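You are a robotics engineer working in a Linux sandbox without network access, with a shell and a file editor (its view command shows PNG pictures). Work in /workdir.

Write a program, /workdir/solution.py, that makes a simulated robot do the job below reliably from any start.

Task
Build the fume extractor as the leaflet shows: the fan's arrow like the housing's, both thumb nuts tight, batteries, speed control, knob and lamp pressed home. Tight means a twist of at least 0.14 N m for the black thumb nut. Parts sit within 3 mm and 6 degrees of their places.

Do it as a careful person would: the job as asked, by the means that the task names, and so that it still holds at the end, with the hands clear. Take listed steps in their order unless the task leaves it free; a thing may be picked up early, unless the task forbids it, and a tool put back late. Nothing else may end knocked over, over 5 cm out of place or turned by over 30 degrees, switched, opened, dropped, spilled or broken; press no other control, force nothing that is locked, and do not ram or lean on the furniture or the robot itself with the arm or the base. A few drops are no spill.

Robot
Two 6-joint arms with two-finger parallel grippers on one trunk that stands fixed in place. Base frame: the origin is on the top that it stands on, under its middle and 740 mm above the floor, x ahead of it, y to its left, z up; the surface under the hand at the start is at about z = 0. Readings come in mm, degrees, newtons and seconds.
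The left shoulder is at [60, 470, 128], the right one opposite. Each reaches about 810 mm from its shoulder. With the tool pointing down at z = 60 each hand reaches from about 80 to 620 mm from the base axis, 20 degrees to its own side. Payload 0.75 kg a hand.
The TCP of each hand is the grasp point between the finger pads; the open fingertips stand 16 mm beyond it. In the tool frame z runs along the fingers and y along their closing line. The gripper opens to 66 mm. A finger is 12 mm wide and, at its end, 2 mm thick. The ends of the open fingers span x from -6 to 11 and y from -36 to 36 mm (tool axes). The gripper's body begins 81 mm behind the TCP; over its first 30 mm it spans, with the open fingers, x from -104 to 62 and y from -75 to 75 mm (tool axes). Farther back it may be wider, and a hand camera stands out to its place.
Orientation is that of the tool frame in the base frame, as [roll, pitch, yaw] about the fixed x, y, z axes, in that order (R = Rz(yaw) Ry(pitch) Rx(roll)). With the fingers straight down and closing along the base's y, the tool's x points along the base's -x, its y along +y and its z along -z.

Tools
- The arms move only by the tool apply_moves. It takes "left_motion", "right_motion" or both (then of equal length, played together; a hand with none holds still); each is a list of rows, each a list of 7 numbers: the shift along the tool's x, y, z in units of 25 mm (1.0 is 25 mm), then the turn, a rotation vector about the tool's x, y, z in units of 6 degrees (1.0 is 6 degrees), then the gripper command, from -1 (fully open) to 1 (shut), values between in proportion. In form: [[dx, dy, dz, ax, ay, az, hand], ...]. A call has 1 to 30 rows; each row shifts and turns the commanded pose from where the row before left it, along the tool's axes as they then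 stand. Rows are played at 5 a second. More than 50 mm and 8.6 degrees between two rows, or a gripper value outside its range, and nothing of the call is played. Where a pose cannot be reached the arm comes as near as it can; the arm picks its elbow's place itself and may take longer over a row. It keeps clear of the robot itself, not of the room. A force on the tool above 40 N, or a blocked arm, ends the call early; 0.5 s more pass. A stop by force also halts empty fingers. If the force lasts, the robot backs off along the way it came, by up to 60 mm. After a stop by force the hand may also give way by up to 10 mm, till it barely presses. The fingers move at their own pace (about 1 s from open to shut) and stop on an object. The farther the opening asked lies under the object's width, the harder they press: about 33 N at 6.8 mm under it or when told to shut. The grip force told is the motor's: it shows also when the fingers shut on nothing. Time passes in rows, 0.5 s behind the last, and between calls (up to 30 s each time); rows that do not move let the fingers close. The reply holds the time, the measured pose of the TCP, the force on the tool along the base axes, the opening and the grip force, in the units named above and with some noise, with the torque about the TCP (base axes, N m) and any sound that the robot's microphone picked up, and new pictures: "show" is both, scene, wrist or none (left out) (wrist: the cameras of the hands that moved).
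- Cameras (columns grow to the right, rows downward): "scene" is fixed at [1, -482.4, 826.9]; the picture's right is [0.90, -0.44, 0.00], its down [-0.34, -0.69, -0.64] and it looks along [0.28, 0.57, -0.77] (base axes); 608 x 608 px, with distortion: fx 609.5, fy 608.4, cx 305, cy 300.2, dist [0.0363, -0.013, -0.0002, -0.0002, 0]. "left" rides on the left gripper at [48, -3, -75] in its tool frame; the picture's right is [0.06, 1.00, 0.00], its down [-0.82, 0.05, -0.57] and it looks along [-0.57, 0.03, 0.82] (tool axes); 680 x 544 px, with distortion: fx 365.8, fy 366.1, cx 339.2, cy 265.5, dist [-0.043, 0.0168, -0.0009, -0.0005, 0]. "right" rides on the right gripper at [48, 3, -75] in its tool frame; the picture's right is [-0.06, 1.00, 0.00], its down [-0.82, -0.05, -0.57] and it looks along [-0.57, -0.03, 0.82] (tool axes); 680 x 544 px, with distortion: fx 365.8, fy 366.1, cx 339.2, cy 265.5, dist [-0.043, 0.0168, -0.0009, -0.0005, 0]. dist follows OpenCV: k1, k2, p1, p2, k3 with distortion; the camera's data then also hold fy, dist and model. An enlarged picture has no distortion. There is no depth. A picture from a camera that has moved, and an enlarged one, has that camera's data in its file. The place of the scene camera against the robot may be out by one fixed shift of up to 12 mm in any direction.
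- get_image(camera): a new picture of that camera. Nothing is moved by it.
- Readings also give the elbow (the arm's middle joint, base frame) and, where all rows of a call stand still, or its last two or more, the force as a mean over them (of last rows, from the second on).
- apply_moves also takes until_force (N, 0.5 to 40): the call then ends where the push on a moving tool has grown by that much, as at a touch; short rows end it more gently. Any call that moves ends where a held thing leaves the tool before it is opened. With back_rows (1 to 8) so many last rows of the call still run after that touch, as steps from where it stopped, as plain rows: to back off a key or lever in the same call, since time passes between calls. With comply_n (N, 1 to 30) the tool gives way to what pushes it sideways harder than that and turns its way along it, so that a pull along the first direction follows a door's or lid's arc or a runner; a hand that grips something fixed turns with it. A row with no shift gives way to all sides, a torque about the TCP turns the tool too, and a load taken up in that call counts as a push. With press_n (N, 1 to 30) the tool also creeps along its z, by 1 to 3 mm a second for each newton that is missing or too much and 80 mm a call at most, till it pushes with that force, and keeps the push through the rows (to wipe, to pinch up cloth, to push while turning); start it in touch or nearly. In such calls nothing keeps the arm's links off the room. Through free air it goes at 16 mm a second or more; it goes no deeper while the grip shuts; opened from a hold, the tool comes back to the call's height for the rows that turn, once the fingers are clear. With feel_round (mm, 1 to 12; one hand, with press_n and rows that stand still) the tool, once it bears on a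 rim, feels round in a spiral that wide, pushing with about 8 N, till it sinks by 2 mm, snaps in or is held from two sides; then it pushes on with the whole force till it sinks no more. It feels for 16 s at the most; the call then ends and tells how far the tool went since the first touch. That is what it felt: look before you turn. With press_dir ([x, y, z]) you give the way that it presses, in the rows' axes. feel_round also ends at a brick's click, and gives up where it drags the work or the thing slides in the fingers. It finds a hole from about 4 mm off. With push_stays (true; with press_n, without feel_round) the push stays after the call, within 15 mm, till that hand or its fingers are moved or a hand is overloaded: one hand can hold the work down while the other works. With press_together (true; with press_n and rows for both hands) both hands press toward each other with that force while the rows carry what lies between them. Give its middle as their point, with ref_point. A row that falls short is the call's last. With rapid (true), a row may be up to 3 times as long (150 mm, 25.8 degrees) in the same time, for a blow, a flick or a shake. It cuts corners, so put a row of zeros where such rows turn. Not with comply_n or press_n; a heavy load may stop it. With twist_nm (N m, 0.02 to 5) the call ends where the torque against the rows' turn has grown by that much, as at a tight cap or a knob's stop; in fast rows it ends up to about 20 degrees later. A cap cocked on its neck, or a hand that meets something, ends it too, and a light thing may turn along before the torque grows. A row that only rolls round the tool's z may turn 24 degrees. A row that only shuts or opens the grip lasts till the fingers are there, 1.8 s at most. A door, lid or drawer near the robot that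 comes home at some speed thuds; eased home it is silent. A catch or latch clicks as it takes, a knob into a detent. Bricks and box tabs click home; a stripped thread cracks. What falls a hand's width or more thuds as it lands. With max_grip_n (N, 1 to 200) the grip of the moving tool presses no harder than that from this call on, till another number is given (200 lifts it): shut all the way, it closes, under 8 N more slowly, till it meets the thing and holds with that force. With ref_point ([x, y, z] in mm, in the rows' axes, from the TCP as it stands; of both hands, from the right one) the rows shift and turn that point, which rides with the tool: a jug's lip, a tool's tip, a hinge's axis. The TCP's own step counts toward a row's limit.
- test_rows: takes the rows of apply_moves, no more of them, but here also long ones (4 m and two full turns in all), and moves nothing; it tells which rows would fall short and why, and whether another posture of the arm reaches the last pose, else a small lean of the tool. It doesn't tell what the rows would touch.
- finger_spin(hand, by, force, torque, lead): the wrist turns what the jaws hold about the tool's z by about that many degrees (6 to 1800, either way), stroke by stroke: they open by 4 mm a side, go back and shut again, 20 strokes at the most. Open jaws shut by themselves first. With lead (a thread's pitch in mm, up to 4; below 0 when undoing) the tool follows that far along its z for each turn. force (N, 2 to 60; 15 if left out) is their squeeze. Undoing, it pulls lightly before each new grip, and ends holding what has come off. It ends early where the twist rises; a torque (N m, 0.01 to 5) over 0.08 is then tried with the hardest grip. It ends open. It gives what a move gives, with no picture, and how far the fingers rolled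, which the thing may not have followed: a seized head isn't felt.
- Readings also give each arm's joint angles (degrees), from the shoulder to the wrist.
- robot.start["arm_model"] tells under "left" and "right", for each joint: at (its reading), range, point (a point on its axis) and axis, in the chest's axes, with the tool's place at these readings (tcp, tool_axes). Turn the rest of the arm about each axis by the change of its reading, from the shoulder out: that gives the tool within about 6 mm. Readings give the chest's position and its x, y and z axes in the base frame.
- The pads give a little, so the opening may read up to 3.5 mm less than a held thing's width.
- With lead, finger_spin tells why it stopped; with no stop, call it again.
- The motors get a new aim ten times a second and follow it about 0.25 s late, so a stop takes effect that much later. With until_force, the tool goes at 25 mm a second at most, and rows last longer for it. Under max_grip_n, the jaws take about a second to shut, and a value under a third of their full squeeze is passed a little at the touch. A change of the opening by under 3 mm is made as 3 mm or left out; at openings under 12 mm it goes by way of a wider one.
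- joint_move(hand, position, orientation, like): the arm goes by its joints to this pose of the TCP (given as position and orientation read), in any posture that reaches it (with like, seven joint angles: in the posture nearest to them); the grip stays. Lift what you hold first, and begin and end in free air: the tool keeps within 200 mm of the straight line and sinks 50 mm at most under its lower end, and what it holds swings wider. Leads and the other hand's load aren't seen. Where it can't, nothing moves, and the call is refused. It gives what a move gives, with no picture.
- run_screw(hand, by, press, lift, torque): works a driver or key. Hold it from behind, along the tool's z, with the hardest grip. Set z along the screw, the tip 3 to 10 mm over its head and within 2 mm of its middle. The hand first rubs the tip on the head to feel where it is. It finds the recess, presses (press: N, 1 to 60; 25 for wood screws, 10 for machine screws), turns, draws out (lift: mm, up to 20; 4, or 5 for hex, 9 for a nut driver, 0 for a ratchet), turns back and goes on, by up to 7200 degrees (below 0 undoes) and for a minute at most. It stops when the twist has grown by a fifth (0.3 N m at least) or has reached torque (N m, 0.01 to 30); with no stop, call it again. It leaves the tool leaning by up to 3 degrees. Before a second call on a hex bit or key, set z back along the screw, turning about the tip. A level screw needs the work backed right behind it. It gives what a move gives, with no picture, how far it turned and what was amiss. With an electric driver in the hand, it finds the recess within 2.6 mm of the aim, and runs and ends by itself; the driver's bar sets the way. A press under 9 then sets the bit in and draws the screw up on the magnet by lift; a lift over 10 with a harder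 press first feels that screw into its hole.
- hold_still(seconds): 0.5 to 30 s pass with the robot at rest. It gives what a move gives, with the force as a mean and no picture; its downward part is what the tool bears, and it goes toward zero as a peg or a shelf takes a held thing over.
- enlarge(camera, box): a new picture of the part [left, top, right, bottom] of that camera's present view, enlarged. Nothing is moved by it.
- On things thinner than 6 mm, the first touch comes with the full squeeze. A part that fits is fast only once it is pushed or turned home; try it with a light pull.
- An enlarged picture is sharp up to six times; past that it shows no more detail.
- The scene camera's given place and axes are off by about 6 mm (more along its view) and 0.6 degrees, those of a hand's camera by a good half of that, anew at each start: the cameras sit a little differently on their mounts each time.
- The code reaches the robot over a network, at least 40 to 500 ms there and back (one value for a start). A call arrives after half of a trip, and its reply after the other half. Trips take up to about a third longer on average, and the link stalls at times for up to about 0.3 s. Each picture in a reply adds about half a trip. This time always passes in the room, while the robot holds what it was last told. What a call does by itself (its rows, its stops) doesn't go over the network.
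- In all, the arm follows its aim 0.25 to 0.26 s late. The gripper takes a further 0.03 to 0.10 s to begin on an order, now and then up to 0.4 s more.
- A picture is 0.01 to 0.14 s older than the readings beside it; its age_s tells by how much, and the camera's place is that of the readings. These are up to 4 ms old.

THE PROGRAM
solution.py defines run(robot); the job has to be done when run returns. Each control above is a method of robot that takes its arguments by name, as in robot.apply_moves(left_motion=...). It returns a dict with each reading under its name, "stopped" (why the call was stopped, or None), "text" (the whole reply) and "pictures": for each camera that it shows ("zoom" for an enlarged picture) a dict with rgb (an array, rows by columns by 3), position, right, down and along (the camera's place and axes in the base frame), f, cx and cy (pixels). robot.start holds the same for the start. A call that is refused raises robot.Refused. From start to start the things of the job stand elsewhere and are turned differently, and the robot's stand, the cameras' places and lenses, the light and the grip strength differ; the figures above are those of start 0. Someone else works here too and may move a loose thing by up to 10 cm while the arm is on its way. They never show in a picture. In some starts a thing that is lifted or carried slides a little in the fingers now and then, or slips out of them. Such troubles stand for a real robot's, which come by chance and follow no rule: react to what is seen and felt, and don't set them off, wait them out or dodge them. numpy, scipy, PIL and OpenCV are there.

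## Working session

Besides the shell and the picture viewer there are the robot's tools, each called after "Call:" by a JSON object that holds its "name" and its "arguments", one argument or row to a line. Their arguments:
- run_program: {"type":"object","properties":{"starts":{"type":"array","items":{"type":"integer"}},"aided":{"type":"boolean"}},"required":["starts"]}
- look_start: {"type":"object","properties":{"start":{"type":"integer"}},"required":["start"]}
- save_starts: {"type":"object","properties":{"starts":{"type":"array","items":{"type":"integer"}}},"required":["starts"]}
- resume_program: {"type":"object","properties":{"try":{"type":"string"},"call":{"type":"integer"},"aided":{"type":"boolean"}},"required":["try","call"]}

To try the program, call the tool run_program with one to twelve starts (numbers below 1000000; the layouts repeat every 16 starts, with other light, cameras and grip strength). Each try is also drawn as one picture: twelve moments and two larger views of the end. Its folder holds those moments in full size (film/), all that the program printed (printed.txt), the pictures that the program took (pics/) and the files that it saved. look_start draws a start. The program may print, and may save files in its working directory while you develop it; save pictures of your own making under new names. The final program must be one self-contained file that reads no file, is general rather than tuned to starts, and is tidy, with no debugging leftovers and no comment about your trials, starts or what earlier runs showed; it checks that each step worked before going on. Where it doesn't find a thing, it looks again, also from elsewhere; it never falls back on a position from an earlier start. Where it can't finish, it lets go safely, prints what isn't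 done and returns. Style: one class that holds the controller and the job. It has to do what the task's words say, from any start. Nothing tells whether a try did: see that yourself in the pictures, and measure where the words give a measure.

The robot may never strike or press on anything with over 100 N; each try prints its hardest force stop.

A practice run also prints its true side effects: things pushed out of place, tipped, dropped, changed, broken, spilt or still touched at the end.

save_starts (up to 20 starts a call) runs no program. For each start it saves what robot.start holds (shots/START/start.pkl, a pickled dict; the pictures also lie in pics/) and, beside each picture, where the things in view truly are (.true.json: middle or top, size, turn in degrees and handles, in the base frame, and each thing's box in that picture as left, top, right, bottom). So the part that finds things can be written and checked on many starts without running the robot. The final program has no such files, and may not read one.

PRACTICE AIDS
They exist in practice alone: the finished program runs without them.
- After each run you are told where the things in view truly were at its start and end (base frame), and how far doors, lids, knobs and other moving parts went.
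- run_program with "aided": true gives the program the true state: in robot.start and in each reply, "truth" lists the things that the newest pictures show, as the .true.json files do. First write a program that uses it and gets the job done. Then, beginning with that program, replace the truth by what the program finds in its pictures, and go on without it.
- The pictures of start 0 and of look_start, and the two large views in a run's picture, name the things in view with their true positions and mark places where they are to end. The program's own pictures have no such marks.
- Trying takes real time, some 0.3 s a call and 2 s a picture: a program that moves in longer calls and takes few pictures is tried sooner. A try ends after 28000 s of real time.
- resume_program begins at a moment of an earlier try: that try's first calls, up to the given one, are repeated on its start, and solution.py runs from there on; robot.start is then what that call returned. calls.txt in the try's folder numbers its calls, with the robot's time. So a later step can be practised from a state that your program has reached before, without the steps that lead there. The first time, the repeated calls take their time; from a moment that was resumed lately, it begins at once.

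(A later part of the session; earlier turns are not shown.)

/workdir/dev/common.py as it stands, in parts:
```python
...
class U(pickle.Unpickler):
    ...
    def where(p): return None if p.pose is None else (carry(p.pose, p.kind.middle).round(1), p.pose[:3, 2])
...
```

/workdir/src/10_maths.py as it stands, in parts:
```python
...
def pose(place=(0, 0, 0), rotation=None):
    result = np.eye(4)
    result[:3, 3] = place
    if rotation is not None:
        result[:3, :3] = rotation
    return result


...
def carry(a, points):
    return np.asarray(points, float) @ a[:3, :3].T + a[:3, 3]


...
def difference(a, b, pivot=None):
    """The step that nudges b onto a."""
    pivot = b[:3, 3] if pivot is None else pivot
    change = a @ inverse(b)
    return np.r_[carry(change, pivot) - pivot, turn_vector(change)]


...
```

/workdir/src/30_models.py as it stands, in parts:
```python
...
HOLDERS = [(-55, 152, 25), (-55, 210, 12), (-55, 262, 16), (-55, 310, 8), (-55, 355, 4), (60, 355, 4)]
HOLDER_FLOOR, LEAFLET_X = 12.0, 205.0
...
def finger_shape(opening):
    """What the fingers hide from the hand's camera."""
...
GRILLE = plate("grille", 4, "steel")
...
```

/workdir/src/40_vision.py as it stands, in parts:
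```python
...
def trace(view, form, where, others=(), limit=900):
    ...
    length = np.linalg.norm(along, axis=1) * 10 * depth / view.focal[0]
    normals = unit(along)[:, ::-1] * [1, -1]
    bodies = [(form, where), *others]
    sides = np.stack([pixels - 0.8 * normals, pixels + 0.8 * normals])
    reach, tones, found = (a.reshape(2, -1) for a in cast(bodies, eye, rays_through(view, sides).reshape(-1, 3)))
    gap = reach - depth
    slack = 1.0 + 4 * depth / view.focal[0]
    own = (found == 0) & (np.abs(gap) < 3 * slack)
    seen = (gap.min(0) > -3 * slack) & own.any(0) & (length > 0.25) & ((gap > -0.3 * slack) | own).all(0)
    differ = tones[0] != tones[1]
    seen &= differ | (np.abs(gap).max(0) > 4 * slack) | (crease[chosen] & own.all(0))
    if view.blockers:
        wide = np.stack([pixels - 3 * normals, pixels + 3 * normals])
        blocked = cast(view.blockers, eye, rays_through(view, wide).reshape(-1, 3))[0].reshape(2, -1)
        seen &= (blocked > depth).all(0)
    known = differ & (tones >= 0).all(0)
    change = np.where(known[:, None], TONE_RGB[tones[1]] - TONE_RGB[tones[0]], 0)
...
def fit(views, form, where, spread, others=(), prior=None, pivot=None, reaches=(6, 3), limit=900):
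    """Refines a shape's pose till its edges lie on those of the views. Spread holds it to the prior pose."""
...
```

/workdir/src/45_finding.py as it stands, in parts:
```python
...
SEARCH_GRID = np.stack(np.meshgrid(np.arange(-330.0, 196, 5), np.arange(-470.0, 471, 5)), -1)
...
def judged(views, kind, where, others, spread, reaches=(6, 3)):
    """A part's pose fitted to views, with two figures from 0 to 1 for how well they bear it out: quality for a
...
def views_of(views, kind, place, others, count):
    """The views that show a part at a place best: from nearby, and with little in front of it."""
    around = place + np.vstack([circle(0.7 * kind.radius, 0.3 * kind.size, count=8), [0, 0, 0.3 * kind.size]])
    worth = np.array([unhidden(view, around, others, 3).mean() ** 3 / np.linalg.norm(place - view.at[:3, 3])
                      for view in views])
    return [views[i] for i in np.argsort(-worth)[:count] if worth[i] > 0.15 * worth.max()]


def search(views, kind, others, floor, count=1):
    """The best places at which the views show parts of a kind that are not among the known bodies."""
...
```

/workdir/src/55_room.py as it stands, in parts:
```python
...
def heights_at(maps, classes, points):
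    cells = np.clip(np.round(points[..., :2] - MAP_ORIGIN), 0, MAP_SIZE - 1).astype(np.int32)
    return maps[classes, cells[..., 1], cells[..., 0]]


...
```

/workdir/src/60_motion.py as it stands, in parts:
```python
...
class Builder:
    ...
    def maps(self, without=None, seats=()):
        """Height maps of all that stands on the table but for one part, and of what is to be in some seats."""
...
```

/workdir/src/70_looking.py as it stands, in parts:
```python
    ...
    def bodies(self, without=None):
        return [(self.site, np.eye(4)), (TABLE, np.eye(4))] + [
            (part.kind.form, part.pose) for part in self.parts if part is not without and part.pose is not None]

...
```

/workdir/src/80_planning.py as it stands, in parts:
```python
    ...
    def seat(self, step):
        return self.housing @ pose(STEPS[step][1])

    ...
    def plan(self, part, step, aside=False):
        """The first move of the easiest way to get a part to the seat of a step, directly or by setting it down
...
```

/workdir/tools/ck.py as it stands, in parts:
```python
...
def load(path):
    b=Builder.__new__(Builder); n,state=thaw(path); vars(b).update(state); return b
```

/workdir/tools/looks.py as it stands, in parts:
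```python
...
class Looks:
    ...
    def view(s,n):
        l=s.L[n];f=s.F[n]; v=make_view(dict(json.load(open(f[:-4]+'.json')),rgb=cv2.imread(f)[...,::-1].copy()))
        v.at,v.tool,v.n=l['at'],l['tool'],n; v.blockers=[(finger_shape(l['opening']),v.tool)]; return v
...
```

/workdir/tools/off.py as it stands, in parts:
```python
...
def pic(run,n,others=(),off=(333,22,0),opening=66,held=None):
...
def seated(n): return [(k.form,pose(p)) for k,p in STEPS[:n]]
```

```bash
cd /workdir && ls -la --time-style=full-iso runs | tail -8 && ls -la --time-style=full-iso src | tail -20
```

```text
drwxr-xr-x  4 agent agent 4096 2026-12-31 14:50:12.453591165 +0000 022_start58
drwxr-xr-x  4 agent agent 4096 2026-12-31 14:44:22.657606874 +0000 022_start59
drwxr-xr-x  4 agent agent 4096 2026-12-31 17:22:16.305181423 +0000 023_start66
drwxr-xr-x  4 agent agent 4096 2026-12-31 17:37:27.929140483 +0000 023_start67
drwxr-xr-x  4 agent agent 4096 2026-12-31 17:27:28.849167387 +0000 023_start69
drwxr-xr-x  4 agent agent 4096 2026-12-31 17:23:44.185177477 +0000 023_start70
drwxr-xr-x  4 agent agent 4096 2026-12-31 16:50:22.805267356 +0000 023_start71
drwxr-xr-x  4 agent agent 4096 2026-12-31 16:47:20.037275564 +0000 023_start76
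total 160
drwxr-xr-x  2 agent agent  4096 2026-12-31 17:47:49.046584588 +0000 .
drwxr-xr-x 10 agent agent  4096 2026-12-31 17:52:48.397099146 +0000 ..
-rw-r--r--  1 agent agent  2007 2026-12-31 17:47:49.046584588 +0000 10_maths.py
-rw-r--r--  1 agent agent  6443 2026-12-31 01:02:05.616106897 +0000 20_solids.py
-rw-r--r--  1 agent agent 13695 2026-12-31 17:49:38.256223832 +0000 30_models.py
-rw-r--r--  1 agent agent 12926 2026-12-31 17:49:38.255172237 +0000 40_vision.py
-rw-r--r--  1 agent agent 15134 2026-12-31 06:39:11.498454228 +0000 45_finding.py
-rw-r--r--  1 agent agent  7283 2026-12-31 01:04:54.898917628 +0000 50_arm.py
-rw-r--r--  1 agent agent  2388 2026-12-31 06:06:35.235699959 +0000 55_room.py
-rw-r--r--  1 agent agent 12397 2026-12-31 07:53:49.377178249 +0000 60_motion.py
-rw-r--r--  1 agent agent  8971 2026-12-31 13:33:24.219996388 +0000 70_looking.py
-rw-r--r--  1 agent agent  5416 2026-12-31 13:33:24.220355203 +0000 75_inventory.py
-rw-r--r--  1 agent agent  6729 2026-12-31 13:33:24.220747615 +0000 80_planning.py
-rw-r--r--  1 agent agent  7581 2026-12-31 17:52:59.562638164 +0000 85_handling.py
-rw-r--r--  1 agent agent  6372 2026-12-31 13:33:05.790066974 +0000 86_sliding.py
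-rw-r--r--  1 agent agent  8111 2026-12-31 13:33:24.220983392 +0000 87_fitting.py
-rw-r--r--  1 agent agent  5938 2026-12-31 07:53:49.376923829 +0000 90_job.py
-rw-r--r--  1 agent agent    45 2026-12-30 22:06:22.970330720 +0000 99_end.py
```

```bash
cd /workdir && sed -i 's/(length > 0.25)/(length > 0.1)/' src/40_vision.py && cat tools/lib.py tools/looks.py && cat tools/loadtest.py | head -60 && ls runs/023_start76 runs/023_start71 && cat runs/023_start76/printed.txt runs/023_start71/printed.txt runs/023_start66/printed.txt
```

```text
import sys,pickle,time,glob,os,json;sys.path.insert(0,'/workdir/tools')
from scipy import optimize
from build import source
from mont import mont
exec(source('98'))
SITE=site_shape(np.eye(4));FIXED=[(SITE,np.eye(4)),(TABLE,np.eye(4))]
np.set_printoptions(precision=2,suppress=True,linewidth=220)
def fat(v):
    v.smooth=cv2.GaussianBlur(v.rgb.astype(np.float32),(0,0),.7);v.ground=None;return v
def aims(log,side):
    """replays commanded joints from a call log"""
    base=pose((60,470 if side=='left' else -470,128));C=None;out=[]
    for n,k,r in log:
        if n=='joint_move' and k['hand']==side: C=pose(k['position'],Rotation.from_euler('xyz',k['orientation'],degrees=True).as_matrix())
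        elif n=='apply_moves' and side+'_motion' in k:
            for row in k[side+'_motion']: C=C@pose(np.array(row[:3])*25,turn(np.array(row[3:6])*6))
        else: continue
        out.append(Record(t=r['clock'],aim=backward(inverse(base)@C),read=backward(inverse(base)@Builder.measured(side,r)),r=r,k=k,n=n))
    return out
def plot(series,out='/workdir/pics/m.png',W=1500,H=190):
    """series: list of (title,[(x,y,colour)...])"""
    im=np.full((H*len(series),W,3),255,np.uint8)
    for i,(title,curves) in enumerate(series):
        xs=np.concatenate([c[0] for c in curves]);ys=np.concatenate([c[1] for c in curves])
        f=lambda x,y:np.c_[50+(x-xs.min())/(np.ptp(xs)+1e-9)*(W-60),i*H+H-8-(y-ys.min())/(np.ptp(ys)+1e-9)*(H-16)].astype(np.int32)
        st=10**np.floor(np.log10(np.ptp(ys)/2+1e-9));st*=1 if np.ptp(ys)/st<9 else 2 if np.ptp(ys)/st<14 else 5
        for y in np.arange(np.ceil(ys.min()/st)*st,ys.max(),st):
            p=f(np.array([xs.min(),xs.max()]),np.array([y,y]));cv2.line(im,p[0],p[1],(215,215,215));cv2.putText(im,f'{y:.1f}',(2,p[0,1]+4),0,.4,(0,0,0))
        for x,y,c in curves:
            p=f(np.array(x),np.array(y));cv2.polylines(im,[p],False,c,1,cv2.LINE_AA)
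            for q in p: cv2.circle(im,q,2,c,-1)
        cv2.putText(im,title,(60,i*H+16),0,.5,(0,0,0))
    cv2.imwrite(out,im)
exec(open('/workdir/tools/lib.py').read())
from pic import files
class Looks:
    def __init__(s,run): s.run=run; s.L={l['n']:l for l in pickle.load(open(f'/workdir/runs/{run}/looks.pkl','rb'))}; s.F=files(run)
    def view(s,n):
        l=s.L[n];f=s.F[n]; v=make_view(dict(json.load(open(f[:-4]+'.json')),rgb=cv2.imread(f)[...,::-1].copy()))
        v.at,v.tool,v.n=l['at'],l['tool'],n; v.blockers=[(finger_shape(l['opening']),v.tool)]; return v
    def bodies(s,n,without=None): return [(site_shape(s.L[n].get('housing',np.eye(4))),np.eye(4)),FIXED[1]]+[(k.form,p) for i,((k,_),p) in enumerate(zip(STEPS,s.L[n]['poses'])) if p is not None and i!=without]
def overlay(v,bodies,box=None,scale=1):
    im=cv2.resize(v.rgb,None,fx=scale,fy=scale,interpolation=cv2.INTER_CUBIC)
    for form,where,c in bodies:
        for u,w in ((trace(v,form,where,[(f,w) for f,w,_ in bodies if f is not form],2500).pixels+.5)*scale-.5).round().astype(int): im[w,u]=c
    return im
def crop(v,form,where,size=240,pad=1.5,others=()):
    px=project(v,carry(where,form.corners)); c=(px.min(0)+px.max(0))/2; h=np.ptp(px,axis=0).max()/2*pad; k=size/2/h
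    M=np.array([[k,0,size/2-k*c[0]],[0,k,size/2-k*c[1]]]); im=cv2.warpAffine(v.rgb,M,(size,size),flags=cv2.INTER_CUBIC)
    for u,w in (trace(v,form,where,others,2500).pixels@M[:,:2].T+M[:,2]).round().astype(int).clip(0,size-1): im[w,u]=(255,0,255)
    return im
# replays sight_load on recorded in-hand views: python3 tools/loadtest.py KINDS(prefixes, comma) RUNS...
exec(open('/workdir/tools/looks.py').read())
if os.environ.get('PATCH'): exec(open(os.environ['PATCH']).read())
def again(K,n,h):
    l=K.L[n];i=l['held'][0];v=K.view(n);b=Builder.__new__(Builder);b.look=lambda arm:v;b.bodies=lambda:K.bodies(n,i)
    arm=Record(held=Record(part=Record(kind=STEPS[i][0]),in_hand=h,width=l['opening']));got=[]
    global fit
    f0=fit
    def spy(*a,**k): got.append(f0(*a,**k));return got[-1]
    fit=spy
    try: b.sight_load(arm)
    finally: fit=f0
    r=min(got,key=lambda r:np.abs(inverse(v.tool)@r.pose-arm.held.in_hand).sum())
    return arm.held.in_hand,r,v
if __name__=='__main__':
  S={}
  for run in [r for r in sorted(os.listdir('/workdir/runs')) if r.startswith(tuple(sys.argv[2:])) and os.path.exists(f'/workdir/runs/{r}/looks.pkl')]:
    K=Looks(run);h=None
    for n,l in sorted(K.L.items()):
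        if not(l['held'] and 'sight_load' in l['stack']): continue
        kind=STEPS[l['held'][0]][0]
        if not kind.name.startswith(tuple(sys.argv[1].split(','))): continue
        first='bring' in l['stack']
        if first: h=l['held'][1];cnt=0
        if h is None: continue
        t=time.time();new,r,v=again(K,n,h);t=time.time()-t;cnt+=1
        d=(v.tool@new)[:3,3]-(v.tool@h)[:3,3];rot=difference(v.tool@new,v.tool@h)[3:]
        if kind.round: rot=rot-(rot@(v.tool@new)[:3,2])*(v.tool@new)[:3,2]
        S.setdefault((kind.name,min(cnt,3)),[]).append([r.score,np.linalg.norm(d[:2]),abs(d[2]),np.linalg.norm(rot),t])
        if os.environ.get('V') and (cnt==2 and np.linalg.norm(d)>1.2 or np.linalg.norm(d)>3 or r.score<.6): print(run,n,kind.name,cnt,'%.2f %.0f'%(r.score,r.count),d,rot)
        h=new
  for k,a in sorted(S.items()):
    a=np.array(a)
    if k[1]<3: print('%-16s %d n=%3d score mean %.2f min %.2f | xy med %.2f p90 %.2f max %.2f | z med %.2f p90 %.2f | rot med %.2f p90 %.2f | t %.2f'%(*k,len(a),a[:,0].mean(),a[:,0].min(),*np.percentile(a[:,1],[50,90,100]),*np.percentile(a[:,2],[50,90]),*np.percentile(a[:,3],[50,90]),a[:,4].mean()))
runs/023_start71:
calls.txt
film
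film.png
pics
printed.txt
solution.py

runs/023_start76:
calls.txt
film
film.png
pics
printed.txt
solution.py
grille: the grille jams on the way into its seat
grille: the grille has shifted
grille: the grille lies where it can't be grasped
grille: the grille lies where it can't be grasped
grille: the grille lies where it can't be grasped
grille: the grille is not where it was
grille: the grille lies where it can't be grasped
grille: the grille lies where it can't be grasped
Stopped: the grille could not be fitted. Not done: grille, lid, thumb nut, thumb nut, battery, battery, speed control, lamp, knob
fan: the fan does not go into its seat
fan: the fan slipped out of the fingers
grille: the fingers missed the grille
grille: the grille has shifted
grille: the grille lies where it can't be grasped
grille: the grille jams on the way into its seat
grille: the grille has shifted
grille: the fingers do not get to the grille
grille: the grille lies where it can't be grasped
grille: the grille lies where it can't be grasped
Stopped: the grille could not be fitted. Not done: grille, lid, thumb nut, thumb nut, battery, battery, speed control, lamp, knob
battery: the battery slipped out of the fingers
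grille: the fingers do not get to the grille
grille: the fingers missed the grille
grille: the grille is not where it was
thumb nut: the thumb nut is not in its seat
thumb nut: the thumb nut did not slide as meant
thumb nut: the thumb nut lies where it can't be grasped
thumb nut: the thumb nut is not in its seat
thumb nut: the thumb nut is not in its seat
thumb nut: the thumb nut is not where it was
thumb nut: the thumb nut is not in its seat
thumb nut: the thumb nut is not in its seat
Stopped: the thumb nut could not be fitted. Not done: thumb nut, battery, battery, speed control, lamp, knob
```

```bash
cd /workdir && cat tools/ck.py tools/findtest.py tools/truth.py; ls runs | tr '\n' ' '; grep -h "CHECKPOINT inventory" runs/0{17,18,20,21}_*/notes.txt | head -30; cat tools/sheet.py
```

```text
exec(open('/workdir/tools/lib.py').read())
exec(open('/workdir/dev/common.py').read())
def load(path):
    b=Builder.__new__(Builder); n,state=thaw(path); vars(b).update(state); return b
exec(open('/workdir/tools/lib.py').read())
from truth import things
NAMES={'extractor fan':FAN,'fleece filter':FLEECE,'pleated filter':PLEATED,'carbon filter':CARBON,'intake grille':GRILLE,'extractor lid':LID,'black thumb nut':NUT,'slide-in battery':BATTERY,'speed control':CONTROL,'pilot lamp':LAMP,'speed knob':KNOB}
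def load(s):
    f=sorted(glob.glob(f'/workdir/runs/0*_start{s}/survey.pkl'))[-1]
    views,arms,log=pickle.load(open(f,'rb'))
    return [fat(v) for v in views],arms
def truth(s):
    T=things(s);h=[t for t in T if 'housing' in t['name']][0]
    o=np.array(h['centre'])*[1,1,0]+[27,0,0]
    return [(NAMES[t['name']],np.array(t['centre'])-o,t) for t in T if t['name'] in NAMES]
if __name__=='__main__':
  for s in map(int,sys.argv[1:]):
    views,arms=load(s);T=truth(s);print(s,end=': ')
    others=list(FIXED)
    held=[(k,pose((x,y,12))) for k,(x,y,t) in zip((FAN,CARBON,PLEATED,FLEECE,GRILLE,GRILLE),HOLDERS)]
    for i,(kind,w) in enumerate(held):
        o=others+[(k.form,p) for j,(k,p) in enumerate(held) if j>i]
        r=judged(views_of(views,kind,carry(w,kind.middle)+[0,0,20],o,3),kind,w,o,[1,1,.5,1,1,1],(4,3))
        if r.quality>.3 or kind is not FAN: others.append((kind.form,r.pose))
    t0=time.time()
    for kind in (LID,BATTERY,LAMP,KNOB,FAN,CONTROL,NUT):
        if any(f is kind.form for f,_ in others): continue
        n=sum(k is kind for k,_ in STEPS)
        found=search(views,kind,others,n)
        print(kind.name.split()[-1][:4],end=' ')
        for i,r in enumerate(found[:n+1]):
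            m=carry(r.pose,kind.middle);d,tl=min([(np.linalg.norm(m-c),t['tilt']) for k,c,t in T if k is kind]+[(999,0)])
            tilt=angle_between(r.pose[:3,2],Z);e=min(abs(tilt-tl),abs(180-tilt-tl))
            print(('%.2f/%.1f' if i<n else '(%.2f/%.1f)')%(r.quality,r.seed),end=' ')
            if i<n and (d>1.5 or e>4): print(f'!d{d:.1f} t{tilt:.0f}/{tl}',end=' ')
        if len(found)<n: print('MISSING',end=' ')
        others+=[(kind.form,r.pose) for r in found[:n]]
    print(round(time.time()-t0),'s')
import json,pickle,sys
def things(s):
    T={}
    for c in ['scene','left','right']:
        for t in json.load(open(f'/workdir/shots/{s}/pics/000_{c}.true.json'))['things']:
            k=(t['name'],tuple(t.get('centre',t.get('top',[]))))
            if k not in T: T[k]=t
    return [T[k] for k in sorted(T)]
if __name__=='__main__':
    for s in range(int(sys.argv[1]),int(sys.argv[2])):
        d=pickle.load(open(f'/workdir/shots/{s}/start.pkl','rb'))
        print('---',s,d['pictures']['scene']['position'])
        for t in things(s):
            if any(w in t['name'] for w in ['fleece','pleated','carbon','grille','board']): continue
            print(' ',t['name'].split()[-1],[int(v) for v in t['centre']],t.get('yaw'),t.get('tilt'),end=';')
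        print()
011_start1 011_start10 011_start11 011_start12 011_start14 011_start15 011_start2 011_start4 011_start5 011_start6 011_start8 011_start9 014_start12 014_start3 014_start5 014_start6 014_start7 014_start9 015_start0 015_start1 015_start10 015_start11 015_start13 015_start14 015_start15 015_start2 015_start3 015_start4 015_start6 015_start8 016_start0 016_start11 016_start14 016_start3 016_start4 017_start1 017_start10 017_start2 017_start4 017_start6 017_start9 018_start16 018_start19 018_start21 018_start23 018_start24 018_start27 019_start23 020_start28 020_start29 020_start30 020_start31 020_start39 020_start40 021_start17 021_start18 021_start22 021_start23 021_start35 021_start37 022_start48 022_start49 022_start52 022_start57 022_start58 022_start59 023_start66 023_start67 023_start69 023_start70 023_start71 023_start76 [45 146s] CHECKPOINT inventory
[52 167s] CHECKPOINT inventory
[38 87s] CHECKPOINT inventory
[46 151s] CHECKPOINT inventory
[38 100s] CHECKPOINT inventory
[49 158s] CHECKPOINT inventory
[61 184s] CHECKPOINT inventory
[35 80s] CHECKPOINT inventory
[40 109s] CHECKPOINT inventory
[46 130s] CHECKPOINT inventory
[34 85s] CHECKPOINT inventory
[40 111s] CHECKPOINT inventory
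[40 113s] CHECKPOINT inventory
[42 123s] CHECKPOINT inventory
[43 136s] CHECKPOINT inventory
[48 147s] CHECKPOINT inventory
[38 93s] CHECKPOINT inventory
[54 155s] CHECKPOINT inventory
[46 132s] CHECKPOINT inventory
[41 125s] CHECKPOINT inventory
[38 104s] CHECKPOINT inventory
[42 131s] CHECKPOINT inventory
[61 186s] CHECKPOINT inventory
[52 157s] CHECKPOINT inventory
# contact sheet of a run's wrist pictures: python3 tools/sheet.py RUN from to [cols] [width]
import sys,glob,cv2,numpy as np
run,a,b=sys.argv[1],int(sys.argv[2]),int(sys.argv[3]);cols=int(sys.argv[4]) if len(sys.argv)>4 else 5;w=int(sys.argv[5]) if len(sys.argv)>5 else 1400//cols
fs=[f for f in sorted(glob.glob(f'/workdir/runs/{run}/pics/*_[lr]*.png')) if a<=int(f.split('/')[-1].split('_')[0])<=b]
t=[cv2.putText(cv2.resize(cv2.imread(f),(w,w*4//5),interpolation=cv2.INTER_AREA),f.split('/')[-1][:5],(3,14),0,.5,(0,255,255),1) for f in fs]
t+=[0*t[0]]*(-len(t)%cols)
cv2.imwrite('/tmp/a.png',np.vstack([np.hstack(t[i:i+cols]) for i in range(0,len(t),cols)]));print(len(fs))
```

```bash
cd /workdir && cat > tools/inv.py <<'EOF'
# exec: survey views of dev runs
exec(open('/workdir/tools/ck.py').read())
import re
def inventories(prefixes=('017','018','020','021')):
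    for run in sorted(os.listdir('/workdir/runs')):
        f=f'/workdir/runs/{run}/notes.txt'
        if not run.startswith(tuple(prefixes)) or not os.path.exists(f): continue
        m=re.search(r'\[(\d+) \d+s\] CHECKPOINT inventory',open(f).read())
        if m and os.path.exists(f'/workdir/runs/{run}/ck{m[1]}.pkl'):
            b=load(f'/workdir/runs/{run}/ck{m[1]}.pkl')
            for v in b.recent: v.backdrop=None
            yield run,b
EOF
cat > /tmp/t1.py <<'EOF'
exec(open('/workdir/tools/inv.py').read())
for run,b in inventories():
    print(run,len(b.recent),end=' ')
    for part,(x,y,_) in zip([p for p in b.parts if p.kind is GRILLE],HOLDERS[4:]):
        w=pose((x,y,HOLDER_FLOOR));others=b.bodies(part)
        vs=views_of(b.recent,GRILLE,carry(w,GRILLE.middle)+.3*GRILLE.size*Z,others,3)
        if not vs: print('| none',end=' ');continue
        t=time.time();r=judged(vs,GRILLE,w,others,[1]*6,(4,3));t1=time.time()-t
        t=time.time();d=fit(vs,GRILLE.detail,w,[1]*6,others,reaches=(4,3),limit=250);t2=time.time()-t
        print('| v%d box s%.2f q%.2f b%.2f n%d'%(len(vs),r.score,r.quality,r.belief,r.count),'det s%.2f n%d'%(d.score,d.count),difference(d.pose,w).round(1),end=' ')
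    print('t %.2f %.2f'%(t1,t2))
EOF
python3 /tmp/t1.py
```

```text
017_start1 17 | v3 box s0.84 q0.56 b0.84 n420 det s0.75 n272 [-0.1  0.2 -0.3  0.1  0.2  0.1] | v3 box s0.79 q0.52 b0.79 n397 det s0.68 n258 [ 0.2  0.6 -0.9  0.4 -0.1 -0.1] t 0.11 0.05
017_start10 17 | v3 box s0.75 q0.73 b0.75 n338 det s0.74 n140 [ 0.  -0.5 -0.5 -0.2 -0.2  0.1] | v3 box s0.78 q0.71 b0.78 n469 det s0.83 n355 [-1.  -0.2  0.  -0.1  0.2  0.2] t 0.17 0.09
017_start2 17 | v3 box s0.81 q0.60 b0.81 n418 det s0.63 n271 [ 0.1  0.5 -0.8  0.3 -0.   0. ] | v3 box s0.72 q0.48 b0.72 n436 det s0.63 n264 [ 0.5  0.9 -0.9  0.6 -0.2 -0. ] t 0.08 0.09
017_start4 16 | v3 box s0.82 q0.56 b0.82 n461 det s0.77 n200 [-0.1  0.7 -0.3  0.5  0.1  0.1] | v3 box s0.79 q0.42 b0.79 n543 det s0.78 n374 [ 0.   0.4 -0.3  0.3 -0.1  0.2] t 0.11 0.08
017_start6 17 | v3 box s0.84 q0.67 b0.84 n376 det s0.80 n180 [ 0.   0.4 -0.6  0.3 -0.2  0. ] | v3 box s0.84 q0.60 b0.84 n432 det s0.78 n280 [-0.1  0.3 -0.2  0.3 -0.1  0.1] t 0.11 0.05
017_start9 17 | v3 box s0.83 q0.56 b0.83 n333 det s0.76 n295 [ 0.1  0.3 -0.1  0.4 -0.2  0. ] | v2 box s0.85 q0.70 b0.85 n256 det s0.79 n158 [-0.   0.3 -0.1  0.2  0.1 -0.1] t 0.05 0.04
018_start16 15 | v2 box s0.87 q0.69 b0.87 n307 det s0.85 n146 [ 0.1 -0.1 -0.   0.1  0.2  0.1] | v1 box s0.83 q0.42 b0.83 n157 det s0.81 n49 [ 0.1 -0.1  0.2  0.1  0.1  0.4] t 0.02 0.02
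018_start19 15 | v2 box s0.83 q0.50 b0.83 n274 det s0.83 n196 [-0.   0.3 -0.   0.1  0.1 -0.1] | v2 box s0.81 q0.58 b0.81 n291 det s0.78 n183 [-0.3  0.1 -0.6  0.1  0.2  0. ] t 0.11 0.04
018_start21 16 | v2 box s0.76 q0.67 b0.76 n181 det s0.61 n72 [-0.1 -0.1 -0.  -0.   0.1 -0.3] | v1 box s0.74 q0.45 b0.74 n142 det s0.61 n81 [-0.1 -0.8 -0.  -0.5  0.1 -0.2] t 0.02 0.02
018_start23 16 | v3 box s0.87 q0.58 b0.87 n505 det s0.84 n273 [ 0.  -0.2 -0.2 -0.1 -0.1 -0. ] | v2 box s0.86 q0.52 b0.86 n389 det s0.85 n298 [-0.2 -0.3 -0.  -0.1  0.   0.2] t 0.06 0.04
018_start24 15 | v2 box s0.88 q0.70 b0.88 n332 det s0.86 n126 [ 0.  -0.2 -0.2  0.   0.1  0. ] | v2 box s0.86 q0.54 b0.86 n329 det s0.86 n357 [-0.  -0.1 -0.   0.  -0.   0.2] t 0.07 0.04
018_start27 16 | v2 box s0.87 q0.73 b0.87 n275 det s0.87 n127 [-0.1 -0.3 -0.2 -0.1 -0.1  0.1] | v2 box s0.84 q0.56 b0.84 n396 det s0.84 n285 [-0.2 -0.4 -0.  -0.2 -0.   0.2] t 0.10 0.06
020_start28 16 | v3 box s0.84 q0.49 b0.84 n398 det s0.77 n255 [-0.1  0.4 -0.4  0.3  0.1 -0. ] | v3 box s0.77 q0.49 b0.77 n423 det s0.67 n258 [-0.   0.6 -0.7  0.5  0.   0. ] t 0.12 0.08
020_start29 16 | v3 box s0.77 q0.69 b0.77 n354 det s0.78 n162 [-0.  -0.9 -0.5 -0.5 -0.2  0.1] | v3 box s0.73 q0.45 b0.73 n492 det s0.75 n311 [-0.2 -0.4 -0.2 -0.2  0.   0.2] t 0.14 0.08
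020_start30 17 | v2 box s0.81 q0.66 b0.81 n333 det s0.81 n129 [-0.  -0.3 -0.2 -0.   0.1  0.1] | v2 box s0.79 q0.51 b0.79 n395 det s0.82 n297 [-0.1 -0.5 -0.1 -0.2  0.2  0.3] t 0.05 0.04
020_start31 15 | v1 box s0.85 q0.77 b0.85 n114 det s0.83 n38 [ 0.1 -0.3  0.1 -0.1  0.1  0. ] | v1 box s0.81 q0.43 b0.81 n136 det s0.77 n49 [ 0.1 -0.2  0.2  0.1  0.1  0.5] t 0.03 0.03
020_start39 17 | v3 box s0.84 q0.64 b0.84 n451 det s0.80 n198 [ 0.   0.5 -0.4  0.4 -0.1 -0. ] | v3 box s0.84 q0.56 b0.84 n508 det s0.84 n336 [ 0.1 -0.2 -0.2 -0.2 -0.1 -0. ] t 0.15 0.08
020_start40 15 | v2 box s0.81 q0.61 b0.81 n243 det s0.77 n74 [ 0.2 -0.2  0.   0.1 -0.   0. ] | v1 box s0.88 q0.70 b0.88 n141 det s0.84 n38 [-0.  -0.1  0.1  0.1 -0.1  0.2] t 0.04 0.03
021_start17 16 | v2 box s0.79 q0.68 b0.79 n290 det s0.81 n138 [-0.  -0.1 -0.2  0.  -0.1  0. ] | v2 box s0.80 q0.51 b0.80 n311 det s0.81 n244 [-0.1 -0.6 -0.1 -0.4  0.   0.2] t 0.05 0.04
021_start18 16 | v3 box s0.85 q0.70 b0.85 n355 det s0.85 n154 [-0.  -0.1 -0.3 -0.1 -0.1  0. ] | v3 box s0.82 q0.47 b0.82 n488 det s0.82 n314 [-0.2 -0.3 -0.3 -0.2  0.1  0. ] t 0.09 0.05
021_start22 17 | v3 box s0.79 q0.64 b0.79 n514 det s0.81 n229 [-0.4 -0.3 -0.2 -0.1  0.2 -0.1] | v3 box s0.78 q0.54 b0.78 n535 det s0.82 n497 [-0.3 -0.3 -0.2 -0.2 -0.   0.2] t 0.08 0.06
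021_start23 16 | v3 box s0.88 q0.59 b0.88 n500 det s0.84 n269 [ 0.  -0.2 -0.2 -0.1 -0.1 -0. ] | v2 box s0.87 q0.53 b0.87 n386 det s0.85 n299 [-0.2 -0.4 -0.1 -0.1 -0.   0.2] t 0.05 0.04
021_start35 16 | v3 box s0.84 q0.69 b0.84 n372 det s0.81 n273 [-0.1  0.5 -0.9  0.3 -0.1  0.1] | v1 box s0.89 q0.47 b0.89 n140 det s0.85 n49 [-0.1 -0.1 -0.1  0.  -0.1  0. ] t 0.02 0.02
021_start37 16 | v2 box s0.87 q0.70 b0.87 n330 det s0.86 n129 [-0.2 -0.2 -0.6 -0.1 -0.1  0.1] | v2 box s0.82 q0.53 b0.82 n343 det s0.84 n300 [-0.2 -0.4 -0.2 -0.2 -0.1  0.2] t 0.05 0.04
```

```bash
cd /workdir && ls runs/023_start76/pics | awk -F_ '{printf "%s%s ", $1, substr($2,1,1)}' | tr ' ' '\n' | awk '$1+0>325' | tr '\n' ' '; python3 tools/sheet.py 023_start76 331 400 6 230
```

```text
326l 326l 331l 331l 338l 338l 348l 348l 350l 350l 352l 352l 354l 354l 356l 356l 358l 358l 361l 361l 363l 363l 365l 365l 367l 367l 369l 369l 371l 371l 373l 373l 376l 376l 378l 378l 380l 380l 382l 382l 384l 384l 386l 386l 388l 388l 392l 392l 397l 397l 399l 399l 401l 401l 403l 403l 405l 405l 407l 407l 409l 409l 412l 412l 414l 414l 416l 416l 418l 418l 420l 420l 422l 422l 424l 424l 427l 427l 25
```

View /tmp/a.png

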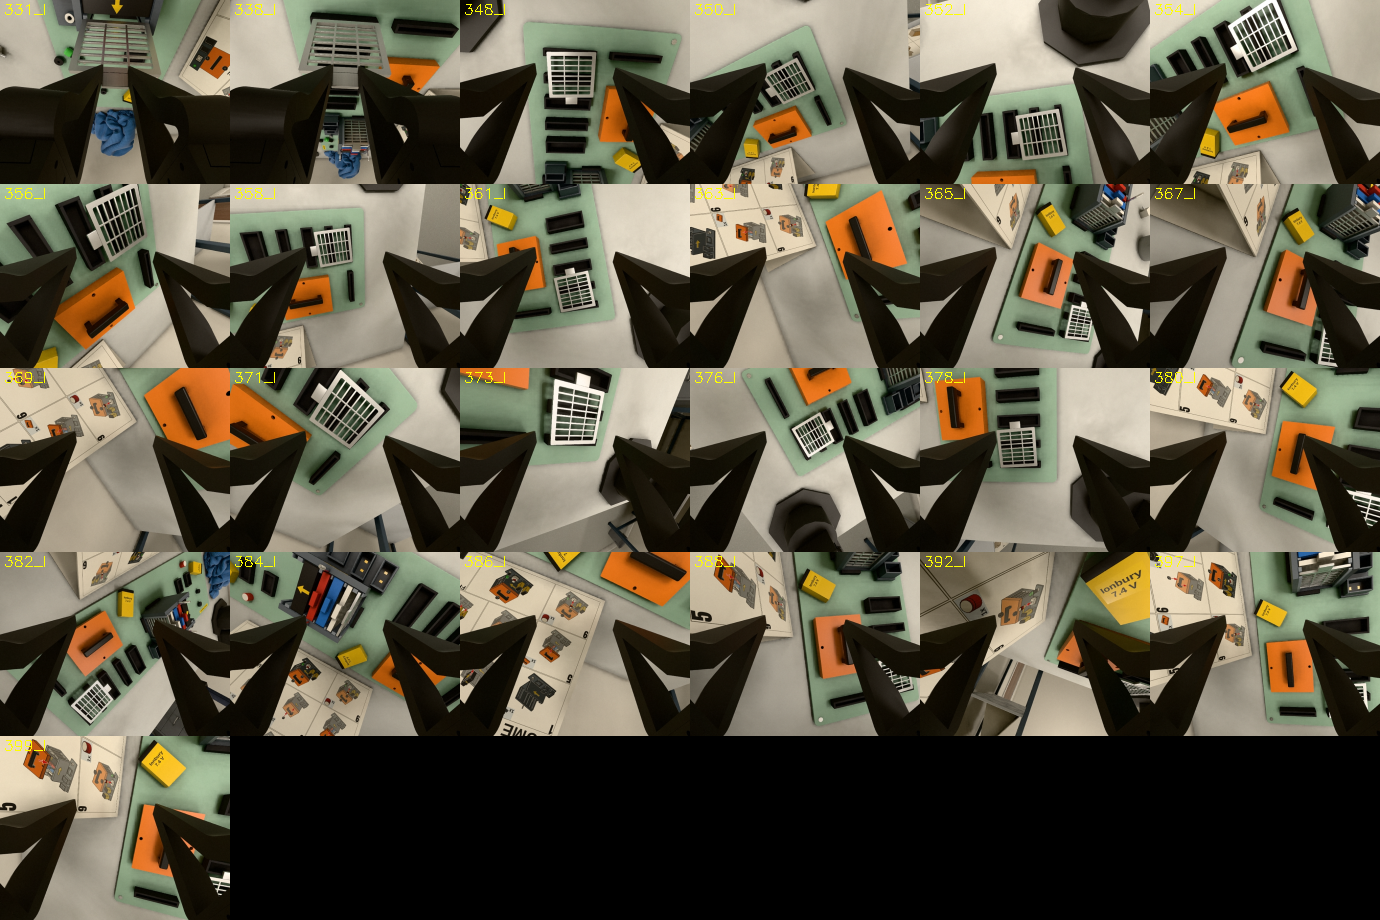

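```bash
cd /workdir && cat > /tmp/prep.py <<'EOF'
exec(open('/workdir/tools/off.py').read())
def slim(v): return Record(**{**vars(v), 'slopes': None, 'masks': None, 'ground': None, 'novel': None})
def prep(run,ns,out):
    V={}
    for n in ns:
        if glob.glob(f'/workdir/runs/{run}/pics/{n:03d}_[lr]*.png'):
            v=pic(run,n,seated(5)); print(n,'%.2f/%d'%(v.score,v.count),end=' ',flush=True)
            if v.score>.5: V[n]={**vars(slim(v)),'smooth':None,'blockers':None}
    pickle.dump(V,open(out,'wb'))
if __name__=='__main__': prep(sys.argv[1],range(int(sys.argv[2]),int(sys.argv[3])),sys.argv[4])
EOF
(python3 /tmp/prep.py 023_start76 345 400 /tmp/v76.pkl > /tmp/p76.txt &) ; python3 tools/sheet.py 023_start71 489 560 6 200; sleep 45; cat /tmp/p76.txt; cat src/20_solids.py | head -130 | grep -n "def \|^TONE" ; grep -n "UNSEEN\|WORK_AREA\|^[A-Z_, ]* = " src/60_motion.py src/50_arm.py
```

```text
8
348 0.75/439 350 0.74/145 352 0.74/283 354 0.71/205 356 0.64/547 358 0.74/338 361 0.79/360 363 0.86/59 365 0.71/213 367 0.72/161 369 0.99/10 371 0.69/560 373 0.61/395 376 0.79/348 378 0.75/347 380 0.88/347 382 0.78/221 384 0.87/204 386 0.92/25 388 0.81/269 392 0.85/118 397 0.82/186 399 0.83/330 3:TONES = {
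8:TONE = {name: index for index, name in enumerate(TONES)}
9:TONE_RGB = np.array(list(TONES.values()), float)
12:def rectangle(x0, x1, y0, y1, z):
16:def circle(radius, z, x=0.0, y=0.0, count=36):
21:def loft(rings, tone, traced=True):
27:    def outward(normals, points):
47:def box(x0, x1, y0, y1, z0, z1, tone, traced=True):
51:def block(levels, tone, x=0.0, y=0.0):
56:def lathe(levels, tone, x=0.0, y=0.0, traced=True):
61:def mark(outline, normal, tone):
70:def moved(piece, a):
78:def shape(pieces, spacing=2.0):
99:def ray_hits(form, origin, rays):
111:def cast(bodies, origin, rays):
src/60_motion.py:3:OPEN, MOVE_COST, SETBACK_COST, EASY, DOUBTFUL = 66.0, 40.0, 9.0, 30.0, 45.0
src/60_motion.py:5:LAG = np.array([[0, -0.9, -0.45, 0, -0.04, 0], [0.31, 0.55, 0.38, 0.13, 0.1, 0.3]]).T
src/60_motion.py:6:LAG_PER_LOAD = np.array([[0, -0.93, -0.6, -0.48, -0.28, 0], [0, 0.43, 0, 0, 0, 0]]).T
src/60_motion.py:7:LAG_SCATTER = np.array([0.09, 0.11, 0.18, 0.1, 0.18, 0.17])
src/60_motion.py:8:STIFFNESS = np.array([50.0, 200, 200, 55, 100, 15])
src/60_motion.py:9:STROKE, TURNING_GRIP, TWIST, NUT_GRIP = 108.0, 26.0, 0.17, np.array([3.5, 0.0, 15.5])
src/60_motion.py:10:PARK = np.array([0.0, -38, 118, 0, 100, 0])
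src/60_motion.py:11:WORK_AREA = np.array([(x, y, 15.0) for x in range(-300, 191, 25) for y in range(-410, 411, 25)])
src/60_motion.py:12:UNSEEN = box(-330, 200, -420, 420, 0, 105, "black")
src/50_arm.py:4:ELBOW, FOREARM, HAND = np.array([59.5, 0.0, 300.0]), 300.0, 199.7
src/50_arm.py:5:LOWEST, HIGHEST = np.array([-120.0, -85, 18, -150, 18, -169]), np.array([120.0, 66, 165, 150, 122, 169])
src/50_arm.py:93:CALIBRATION_SPREAD = np.array([[20, 20, 0.6, 0.1, 0.1, 1], [2.5, 2.5, 2.5, 0.35, 0.35, 0.35], [1, 1, 1, 3, 1.5, 3],
src/50_arm.py:95:SLACK_SPREAD = np.array([0.04, 0.05, 0.06, 0.12, 0.1, 0.1])
```

View /tmp/a.png

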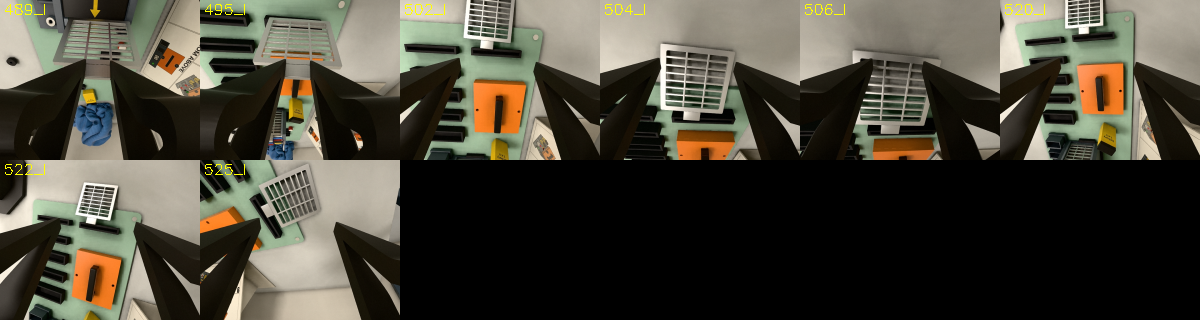

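```bash
cd /workdir && python3 /tmp/prep.py 023_start71 500 526 /tmp/v71.pkl; echo; cat > tools/fake.py <<'EOF'
# exec: a Builder without a robot, from a dev checkpoint, with the parts put where a final run had them
exec(open('/workdir/tools/inv.py').read())
def views_from(f,ns=None):
    V=pickle.load(open(f,'rb'));out={}
    for n,d in V.items():
        if ns is None or n in ns:
            v=fat(Record(**d));v.blockers=[(finger_shape(66),v.tool)];v.backdrop=None;out[n]=v
    return out
def builder(layout,done):
    run,b=next((r,b) for r,b in inventories() if int(r.split('start')[1])%16==layout)
    for i in range(done): b.parts[i].pose,b.parts[i].fitted=b.seat(i),True
    b.robot=None
    return b
EOF
cat > /tmp/t2.py <<'EOF'
exec(open('/workdir/tools/fake.py').read())
for f,layout,ns in (('/tmp/v76.pkl',12,[348,350,352,354,356,358,361]),('/tmp/v76.pkl',12,None),('/tmp/v71.pkl',7,None)):
    b=builder(layout,5);part=b.parts[5];part.pose=None;V=views_from(f,ns);views=list(V.values())
    tops = heights_at(b.maps(), 3 * (part.kind.radius > 50), SEARCH_GRID)
    floors = [b.ground, np.where(tops > b.ground + 4, tops, np.nan)]
    t=time.time()
    for floor in floors:
        for r in search(views,GRILLE,b.bodies(part),floor):
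            part.pose=r.pose;m=b.plan(part,5);part.pose=None
            print('q%.2f b%.2f s%.2f'%(r.quality,r.belief,r.score),carry(r.pose,GRILLE.middle),'y',r.pose[:3,1],'z',r.pose[:3,2],m and round(m.cost))
        print('-',round(time.time()-t))
EOF
python3 /tmp/t2.py
```

```text
502 0.83/317 504 0.77/170 506 0.63/254 520 0.83/247 522 0.87/284 525 0.85/307 
q0.37 b0.50 s0.50 [163.55  31.67  46.26] y [-0.9   0.42  0.09] z [0.14 0.1  0.99] 19
q0.21 b0.49 s0.49 [-49.68 311.64  10.  ] y [ 0. -0.  1.] z [ 0.05 -1.   -0.  ] None
q0.08 b0.42 s0.50 [65.07 42.08 48.  ] y [-0.86 -0.51  0.  ] z [-0.51  0.86 -0.  ] 84
q0.00 b0.52 s0.52 [213.49 160.2    2.  ] y [-0.  0.  1.] z [ 0.04 -1.    0.  ] None
- 9
q0.42 b0.90 s0.90 [-50.59 310.93  27.77] y [ 0. -0.  1.] z [ 0.05 -1.   -0.  ] 74
q0.35 b0.61 s0.61 [152.86  51.07  74.69] y [-0.98  0.2   0.02] z [0.06 0.19 0.98] 22
q0.00 b0.54 s0.54 [207.96 161.25   2.  ] y [-0.  0.  1.] z [ 0.03 -1.    0.  ] None
- 14
q0.34 b0.34 s0.34 [196.68 166.5   47.  ] y [-0.85 -0.53 -0.  ] z [-0. -0.  1.] 10
q0.18 b0.29 s0.29 [-186.83 -107.5    47.  ] y [-0.87 -0.49 -0.  ] z [-0.  0.  1.] 8
q0.17 b0.44 s0.44 [-56.81 306.91  10.01] y [-0. -0.  1.] z [ 0.05 -1.   -0.  ] None
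q0.00 b0.41 s0.41 [212.3  102.01   2.01] y [0. 0. 1.] z [-0.04  1.   -0.  ] None
- 11
q0.37 b0.86 s0.86 [-50.72 310.81  27.86] y [-0.   -0.01  1.  ] z [ 0.05 -1.   -0.01] 73
q0.21 b0.40 s0.40 [167.21 151.26  47.  ] y [-1. -0. -0.] z [-0.  0.  1.] 9
q0.20 b0.44 s0.44 [179.67  49.29  29.03] y [-0.17 -0.    0.98] z [-0. -1. -0.] 125
- 23Traceback (most recent call last):
  File "/tmp/t2.py", line 9, in <module>
    part.pose=r.pose;m=b.plan(part,5);part.pose=None
                       ~~~~~~^^^^^^^^
  File "<string>", line 1682, in plan
  File "<string>", line 1657, in grasps_at
  File "<string>", line 1638, in awkwardness
AttributeError: 'types.SimpleNamespace' object has no attribute 'setbacks'
```

```bash
cd /workdir && sed -n 78,129p src/20_solids.py; cat > /tmp/t3.py <<'EOF'
exec(open('/workdir/tools/looks.py').read())
FINE=Record(**{**vars(GRILLE),'form':GRILLE.detail})
S={}
for run in [r for r in sorted(os.listdir('/workdir/runs')) if r.startswith(('018','020','021')) and os.path.exists(f'/workdir/runs/{r}/looks.pkl')]:
    K=Looks(run);ns=sorted(K.L)
    for j,n in enumerate(ns[:-1]):
        l=K.L[n];i=l['part']
        if i in (4,5) and 'sight_part' in l['stack']: tag,w,spread,re_='part',l['poses'][i],[4,4,1,1.5,1.5,5],(14,7,3) if 'sight_part' not in K.L[ns[j-1]]['stack'] else (7,3)
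        elif not l['held'] and 'carry_out' in l['stack'] and K.L[ns[j-1]]['held'] and K.L[ns[j-1]]['held'][0] in (4,5) and 'insert' in K.L[ns[j-1]]['stack']:
            i=K.L[ns[j-1]]['held'][0];tag,w,spread,re_='gauge',K.L[ns[j+1]]['poses'][i],[.5,.5,3,1,1,1],(6,3)
        else: continue
        if w is None: continue
        v=K.view(n);o=K.bodies(n,i)
        a,b=(judged([v],k,w,o,spread,re_) for k in (GRILLE,FINE))
        d=difference(b.pose,a.pose,carry(a.pose,87*Z))
        S.setdefault(tag,[]).append([a.belief,b.belief,a.quality,b.quality,a.information[2,2],b.information[2,2],*np.abs(d)])
        if b.belief<.6 or np.abs(d[:3]).max()>1: print(run,n,tag,'box b%.2f fine b%.2f'%(a.belief,b.belief),d)
for k,a in S.items(): print(k,len(a));print(np.percentile(a,[0,10,50,90,100],axis=0))
EOF
time python3 /tmp/t3.py
```

```text
def shape(pieces, spacing=2.0):
    """Joins pieces into one rigid shape, with points spaced along its edges."""
    edges = np.concatenate([p.edges for p in pieces])
    owner = np.concatenate([np.full(len(p.edges), i) for i, p in enumerate(pieces)])
    lengths = np.linalg.norm(edges[:, 1] - edges[:, 0], axis=1)
    smooth = np.concatenate([p.smooth for p in pieces])
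    counts = np.maximum(1, np.round(lengths / np.maximum(spacing, lengths / 60))).astype(int)
    which = np.repeat(np.arange(len(edges)), counts)
    share = np.concatenate([(np.arange(n) + 0.5) / n for n in counts] + [np.zeros(0)])
    start, end = edges[which, 0], edges[which, 1]
    corners = np.vstack([p.corners for p in pieces])
    marks = np.array([p.mark for p in pieces])
    return Record(
        pieces=pieces, edges=edges, which=which, share=share,
        points=start + (end - start) * share[:, None], tangents=unit(end - start), faces=edges[which, 2:],
        owner=owner[which], smooth=smooth[which], marks=marks, tones=np.array([p.tone for p in pieces]),
        weights=np.minimum(1, lengths / counts / spacing)[which],
        planes=np.vstack([p.planes for p in pieces]), starts=np.cumsum([0] + [len(p.planes) for p in pieces[:-1]]),
        corners=corners, low=corners.min(0), high=corners.max(0))


def ray_hits(form, origin, rays):
    """For each ray and piece, the multiple of the ray at which it enters the piece (infinite for a miss)."""
    normals = form.planes[:, :3].astype(np.float32)
    room = (form.planes[:, 3] - form.planes[:, :3] @ origin).astype(np.float32)
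    rate = normals @ rays.T.astype(np.float32)
    rate[rate == 0] = 1e-9
    reach = room[:, None] / rate
    enter = np.maximum.reduceat(np.where(rate < 0, reach, -np.inf), form.starts)
    leave = np.minimum.reduceat(np.where(rate > 0, reach, np.inf), form.starts)
    return np.where((enter < leave) & (enter > 0), enter, np.inf).T


def cast(bodies, origin, rays):
    """Follows rays through (shape, pose) bodies: the multiple of each ray at its hit, the tone and the body."""
    nearest = np.full(len(rays), np.inf)
    tones, found = np.full(len(rays), -1), np.full(len(rays), -1)
    square = (rays * rays).sum(1)
    for index, (form, where) in enumerate(bodies):
        middle = carry(where, (form.low + form.high) / 2) - origin
        radius = np.linalg.norm(form.high - form.low) / 2
        close = np.flatnonzero(middle @ middle - (rays @ middle) ** 2 / square < radius ** 2)
        if len(close):
            hits = ray_hits(form, carry(inverse(where), origin), rays[close] @ where[:3, :3])
            piece = hits.argmin(1)
            reach = hits[np.arange(len(close)), piece]
            better = reach < nearest[close]
            close = close[better]
            nearest[close], tones[close], found[close] = reach[better], form.tones[piece[better]], index
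    return nearest, tones, found


018_start19 187 gauge box b0.84 fine b0.75 [-0.19  0.47  1.13  0.09 -0.84  0.26]
018_start21 149 part box b0.44 fine b0.57 [ 0.28 -0.8   0.87  1.51 -0.92 -1.67]
018_start21 151 part box b0.77 fine b0.55 [-0.29 -0.97 -2.28 -0.23  0.55 -0.37]
020_start31 198 part box b0.37 fine b0.78 [-0.17  0.76  2.31 -2.54  1.67  2.44]
020_start31 218 gauge box b0.57 fine b0.64 [-0.62 -1.17 -1.14  1.67  0.02 -0.06]
021_start35 229 part box b0.90 fine b0.82 [-0.1   1.16  0.59  0.21 -0.01  0.02]
021_start35 254 gauge box b0.74 fine b0.79 [-0.29  0.26  2.25 -0.78 -0.32  0.5 ]
021_start37 250 gauge box b0.90 fine b0.75 [-0.19  0.69  1.57 -0.28  0.13 -0.05]
part 66
[[  0.37   0.55   0.2    0.18  11.6    7.95   0.     0.     0.     0.     0.     0.  ]
 [  0.73   0.67   0.35   0.31  35.23  10.12   0.     0.01   0.01   0.02   0.01   0.01]
 [  0.82   0.75   0.43   0.42  68.26  36.43   0.04   0.06   0.09   0.16   0.05   0.04]
 [  0.88   0.81   0.63   0.62 184.62 162.98   0.25   0.45   0.38   1.84   0.38   0.16]
 [  0.92   0.89   0.68   0.74 520.47 580.41   0.49   1.16   2.31   2.54   1.67   2.44]]
gauge 32
[[  0.57   0.64   0.13   0.19   8.51   3.75   0.     0.02   0.06   0.     0.01   0.  ]
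 [  0.77   0.71   0.29   0.36  53.08  14.1    0.01   0.03   0.08   0.09   0.02   0.01]
 [  0.86   0.82   0.46   0.46  78.79  31.63   0.04   0.22   0.48   0.4    0.09   0.06]
 [  0.92   0.89   0.55   0.55 145.32  77.49   0.22   0.48   1.1    0.83   0.31   0.26]
 [  0.93   0.9    0.8    0.74 315.38 255.45   0.62   1.17   2.25   1.67   0.84   0.5 ]]
real	0m22.353s
user	0m40.688s
sys	0m0.462s
```

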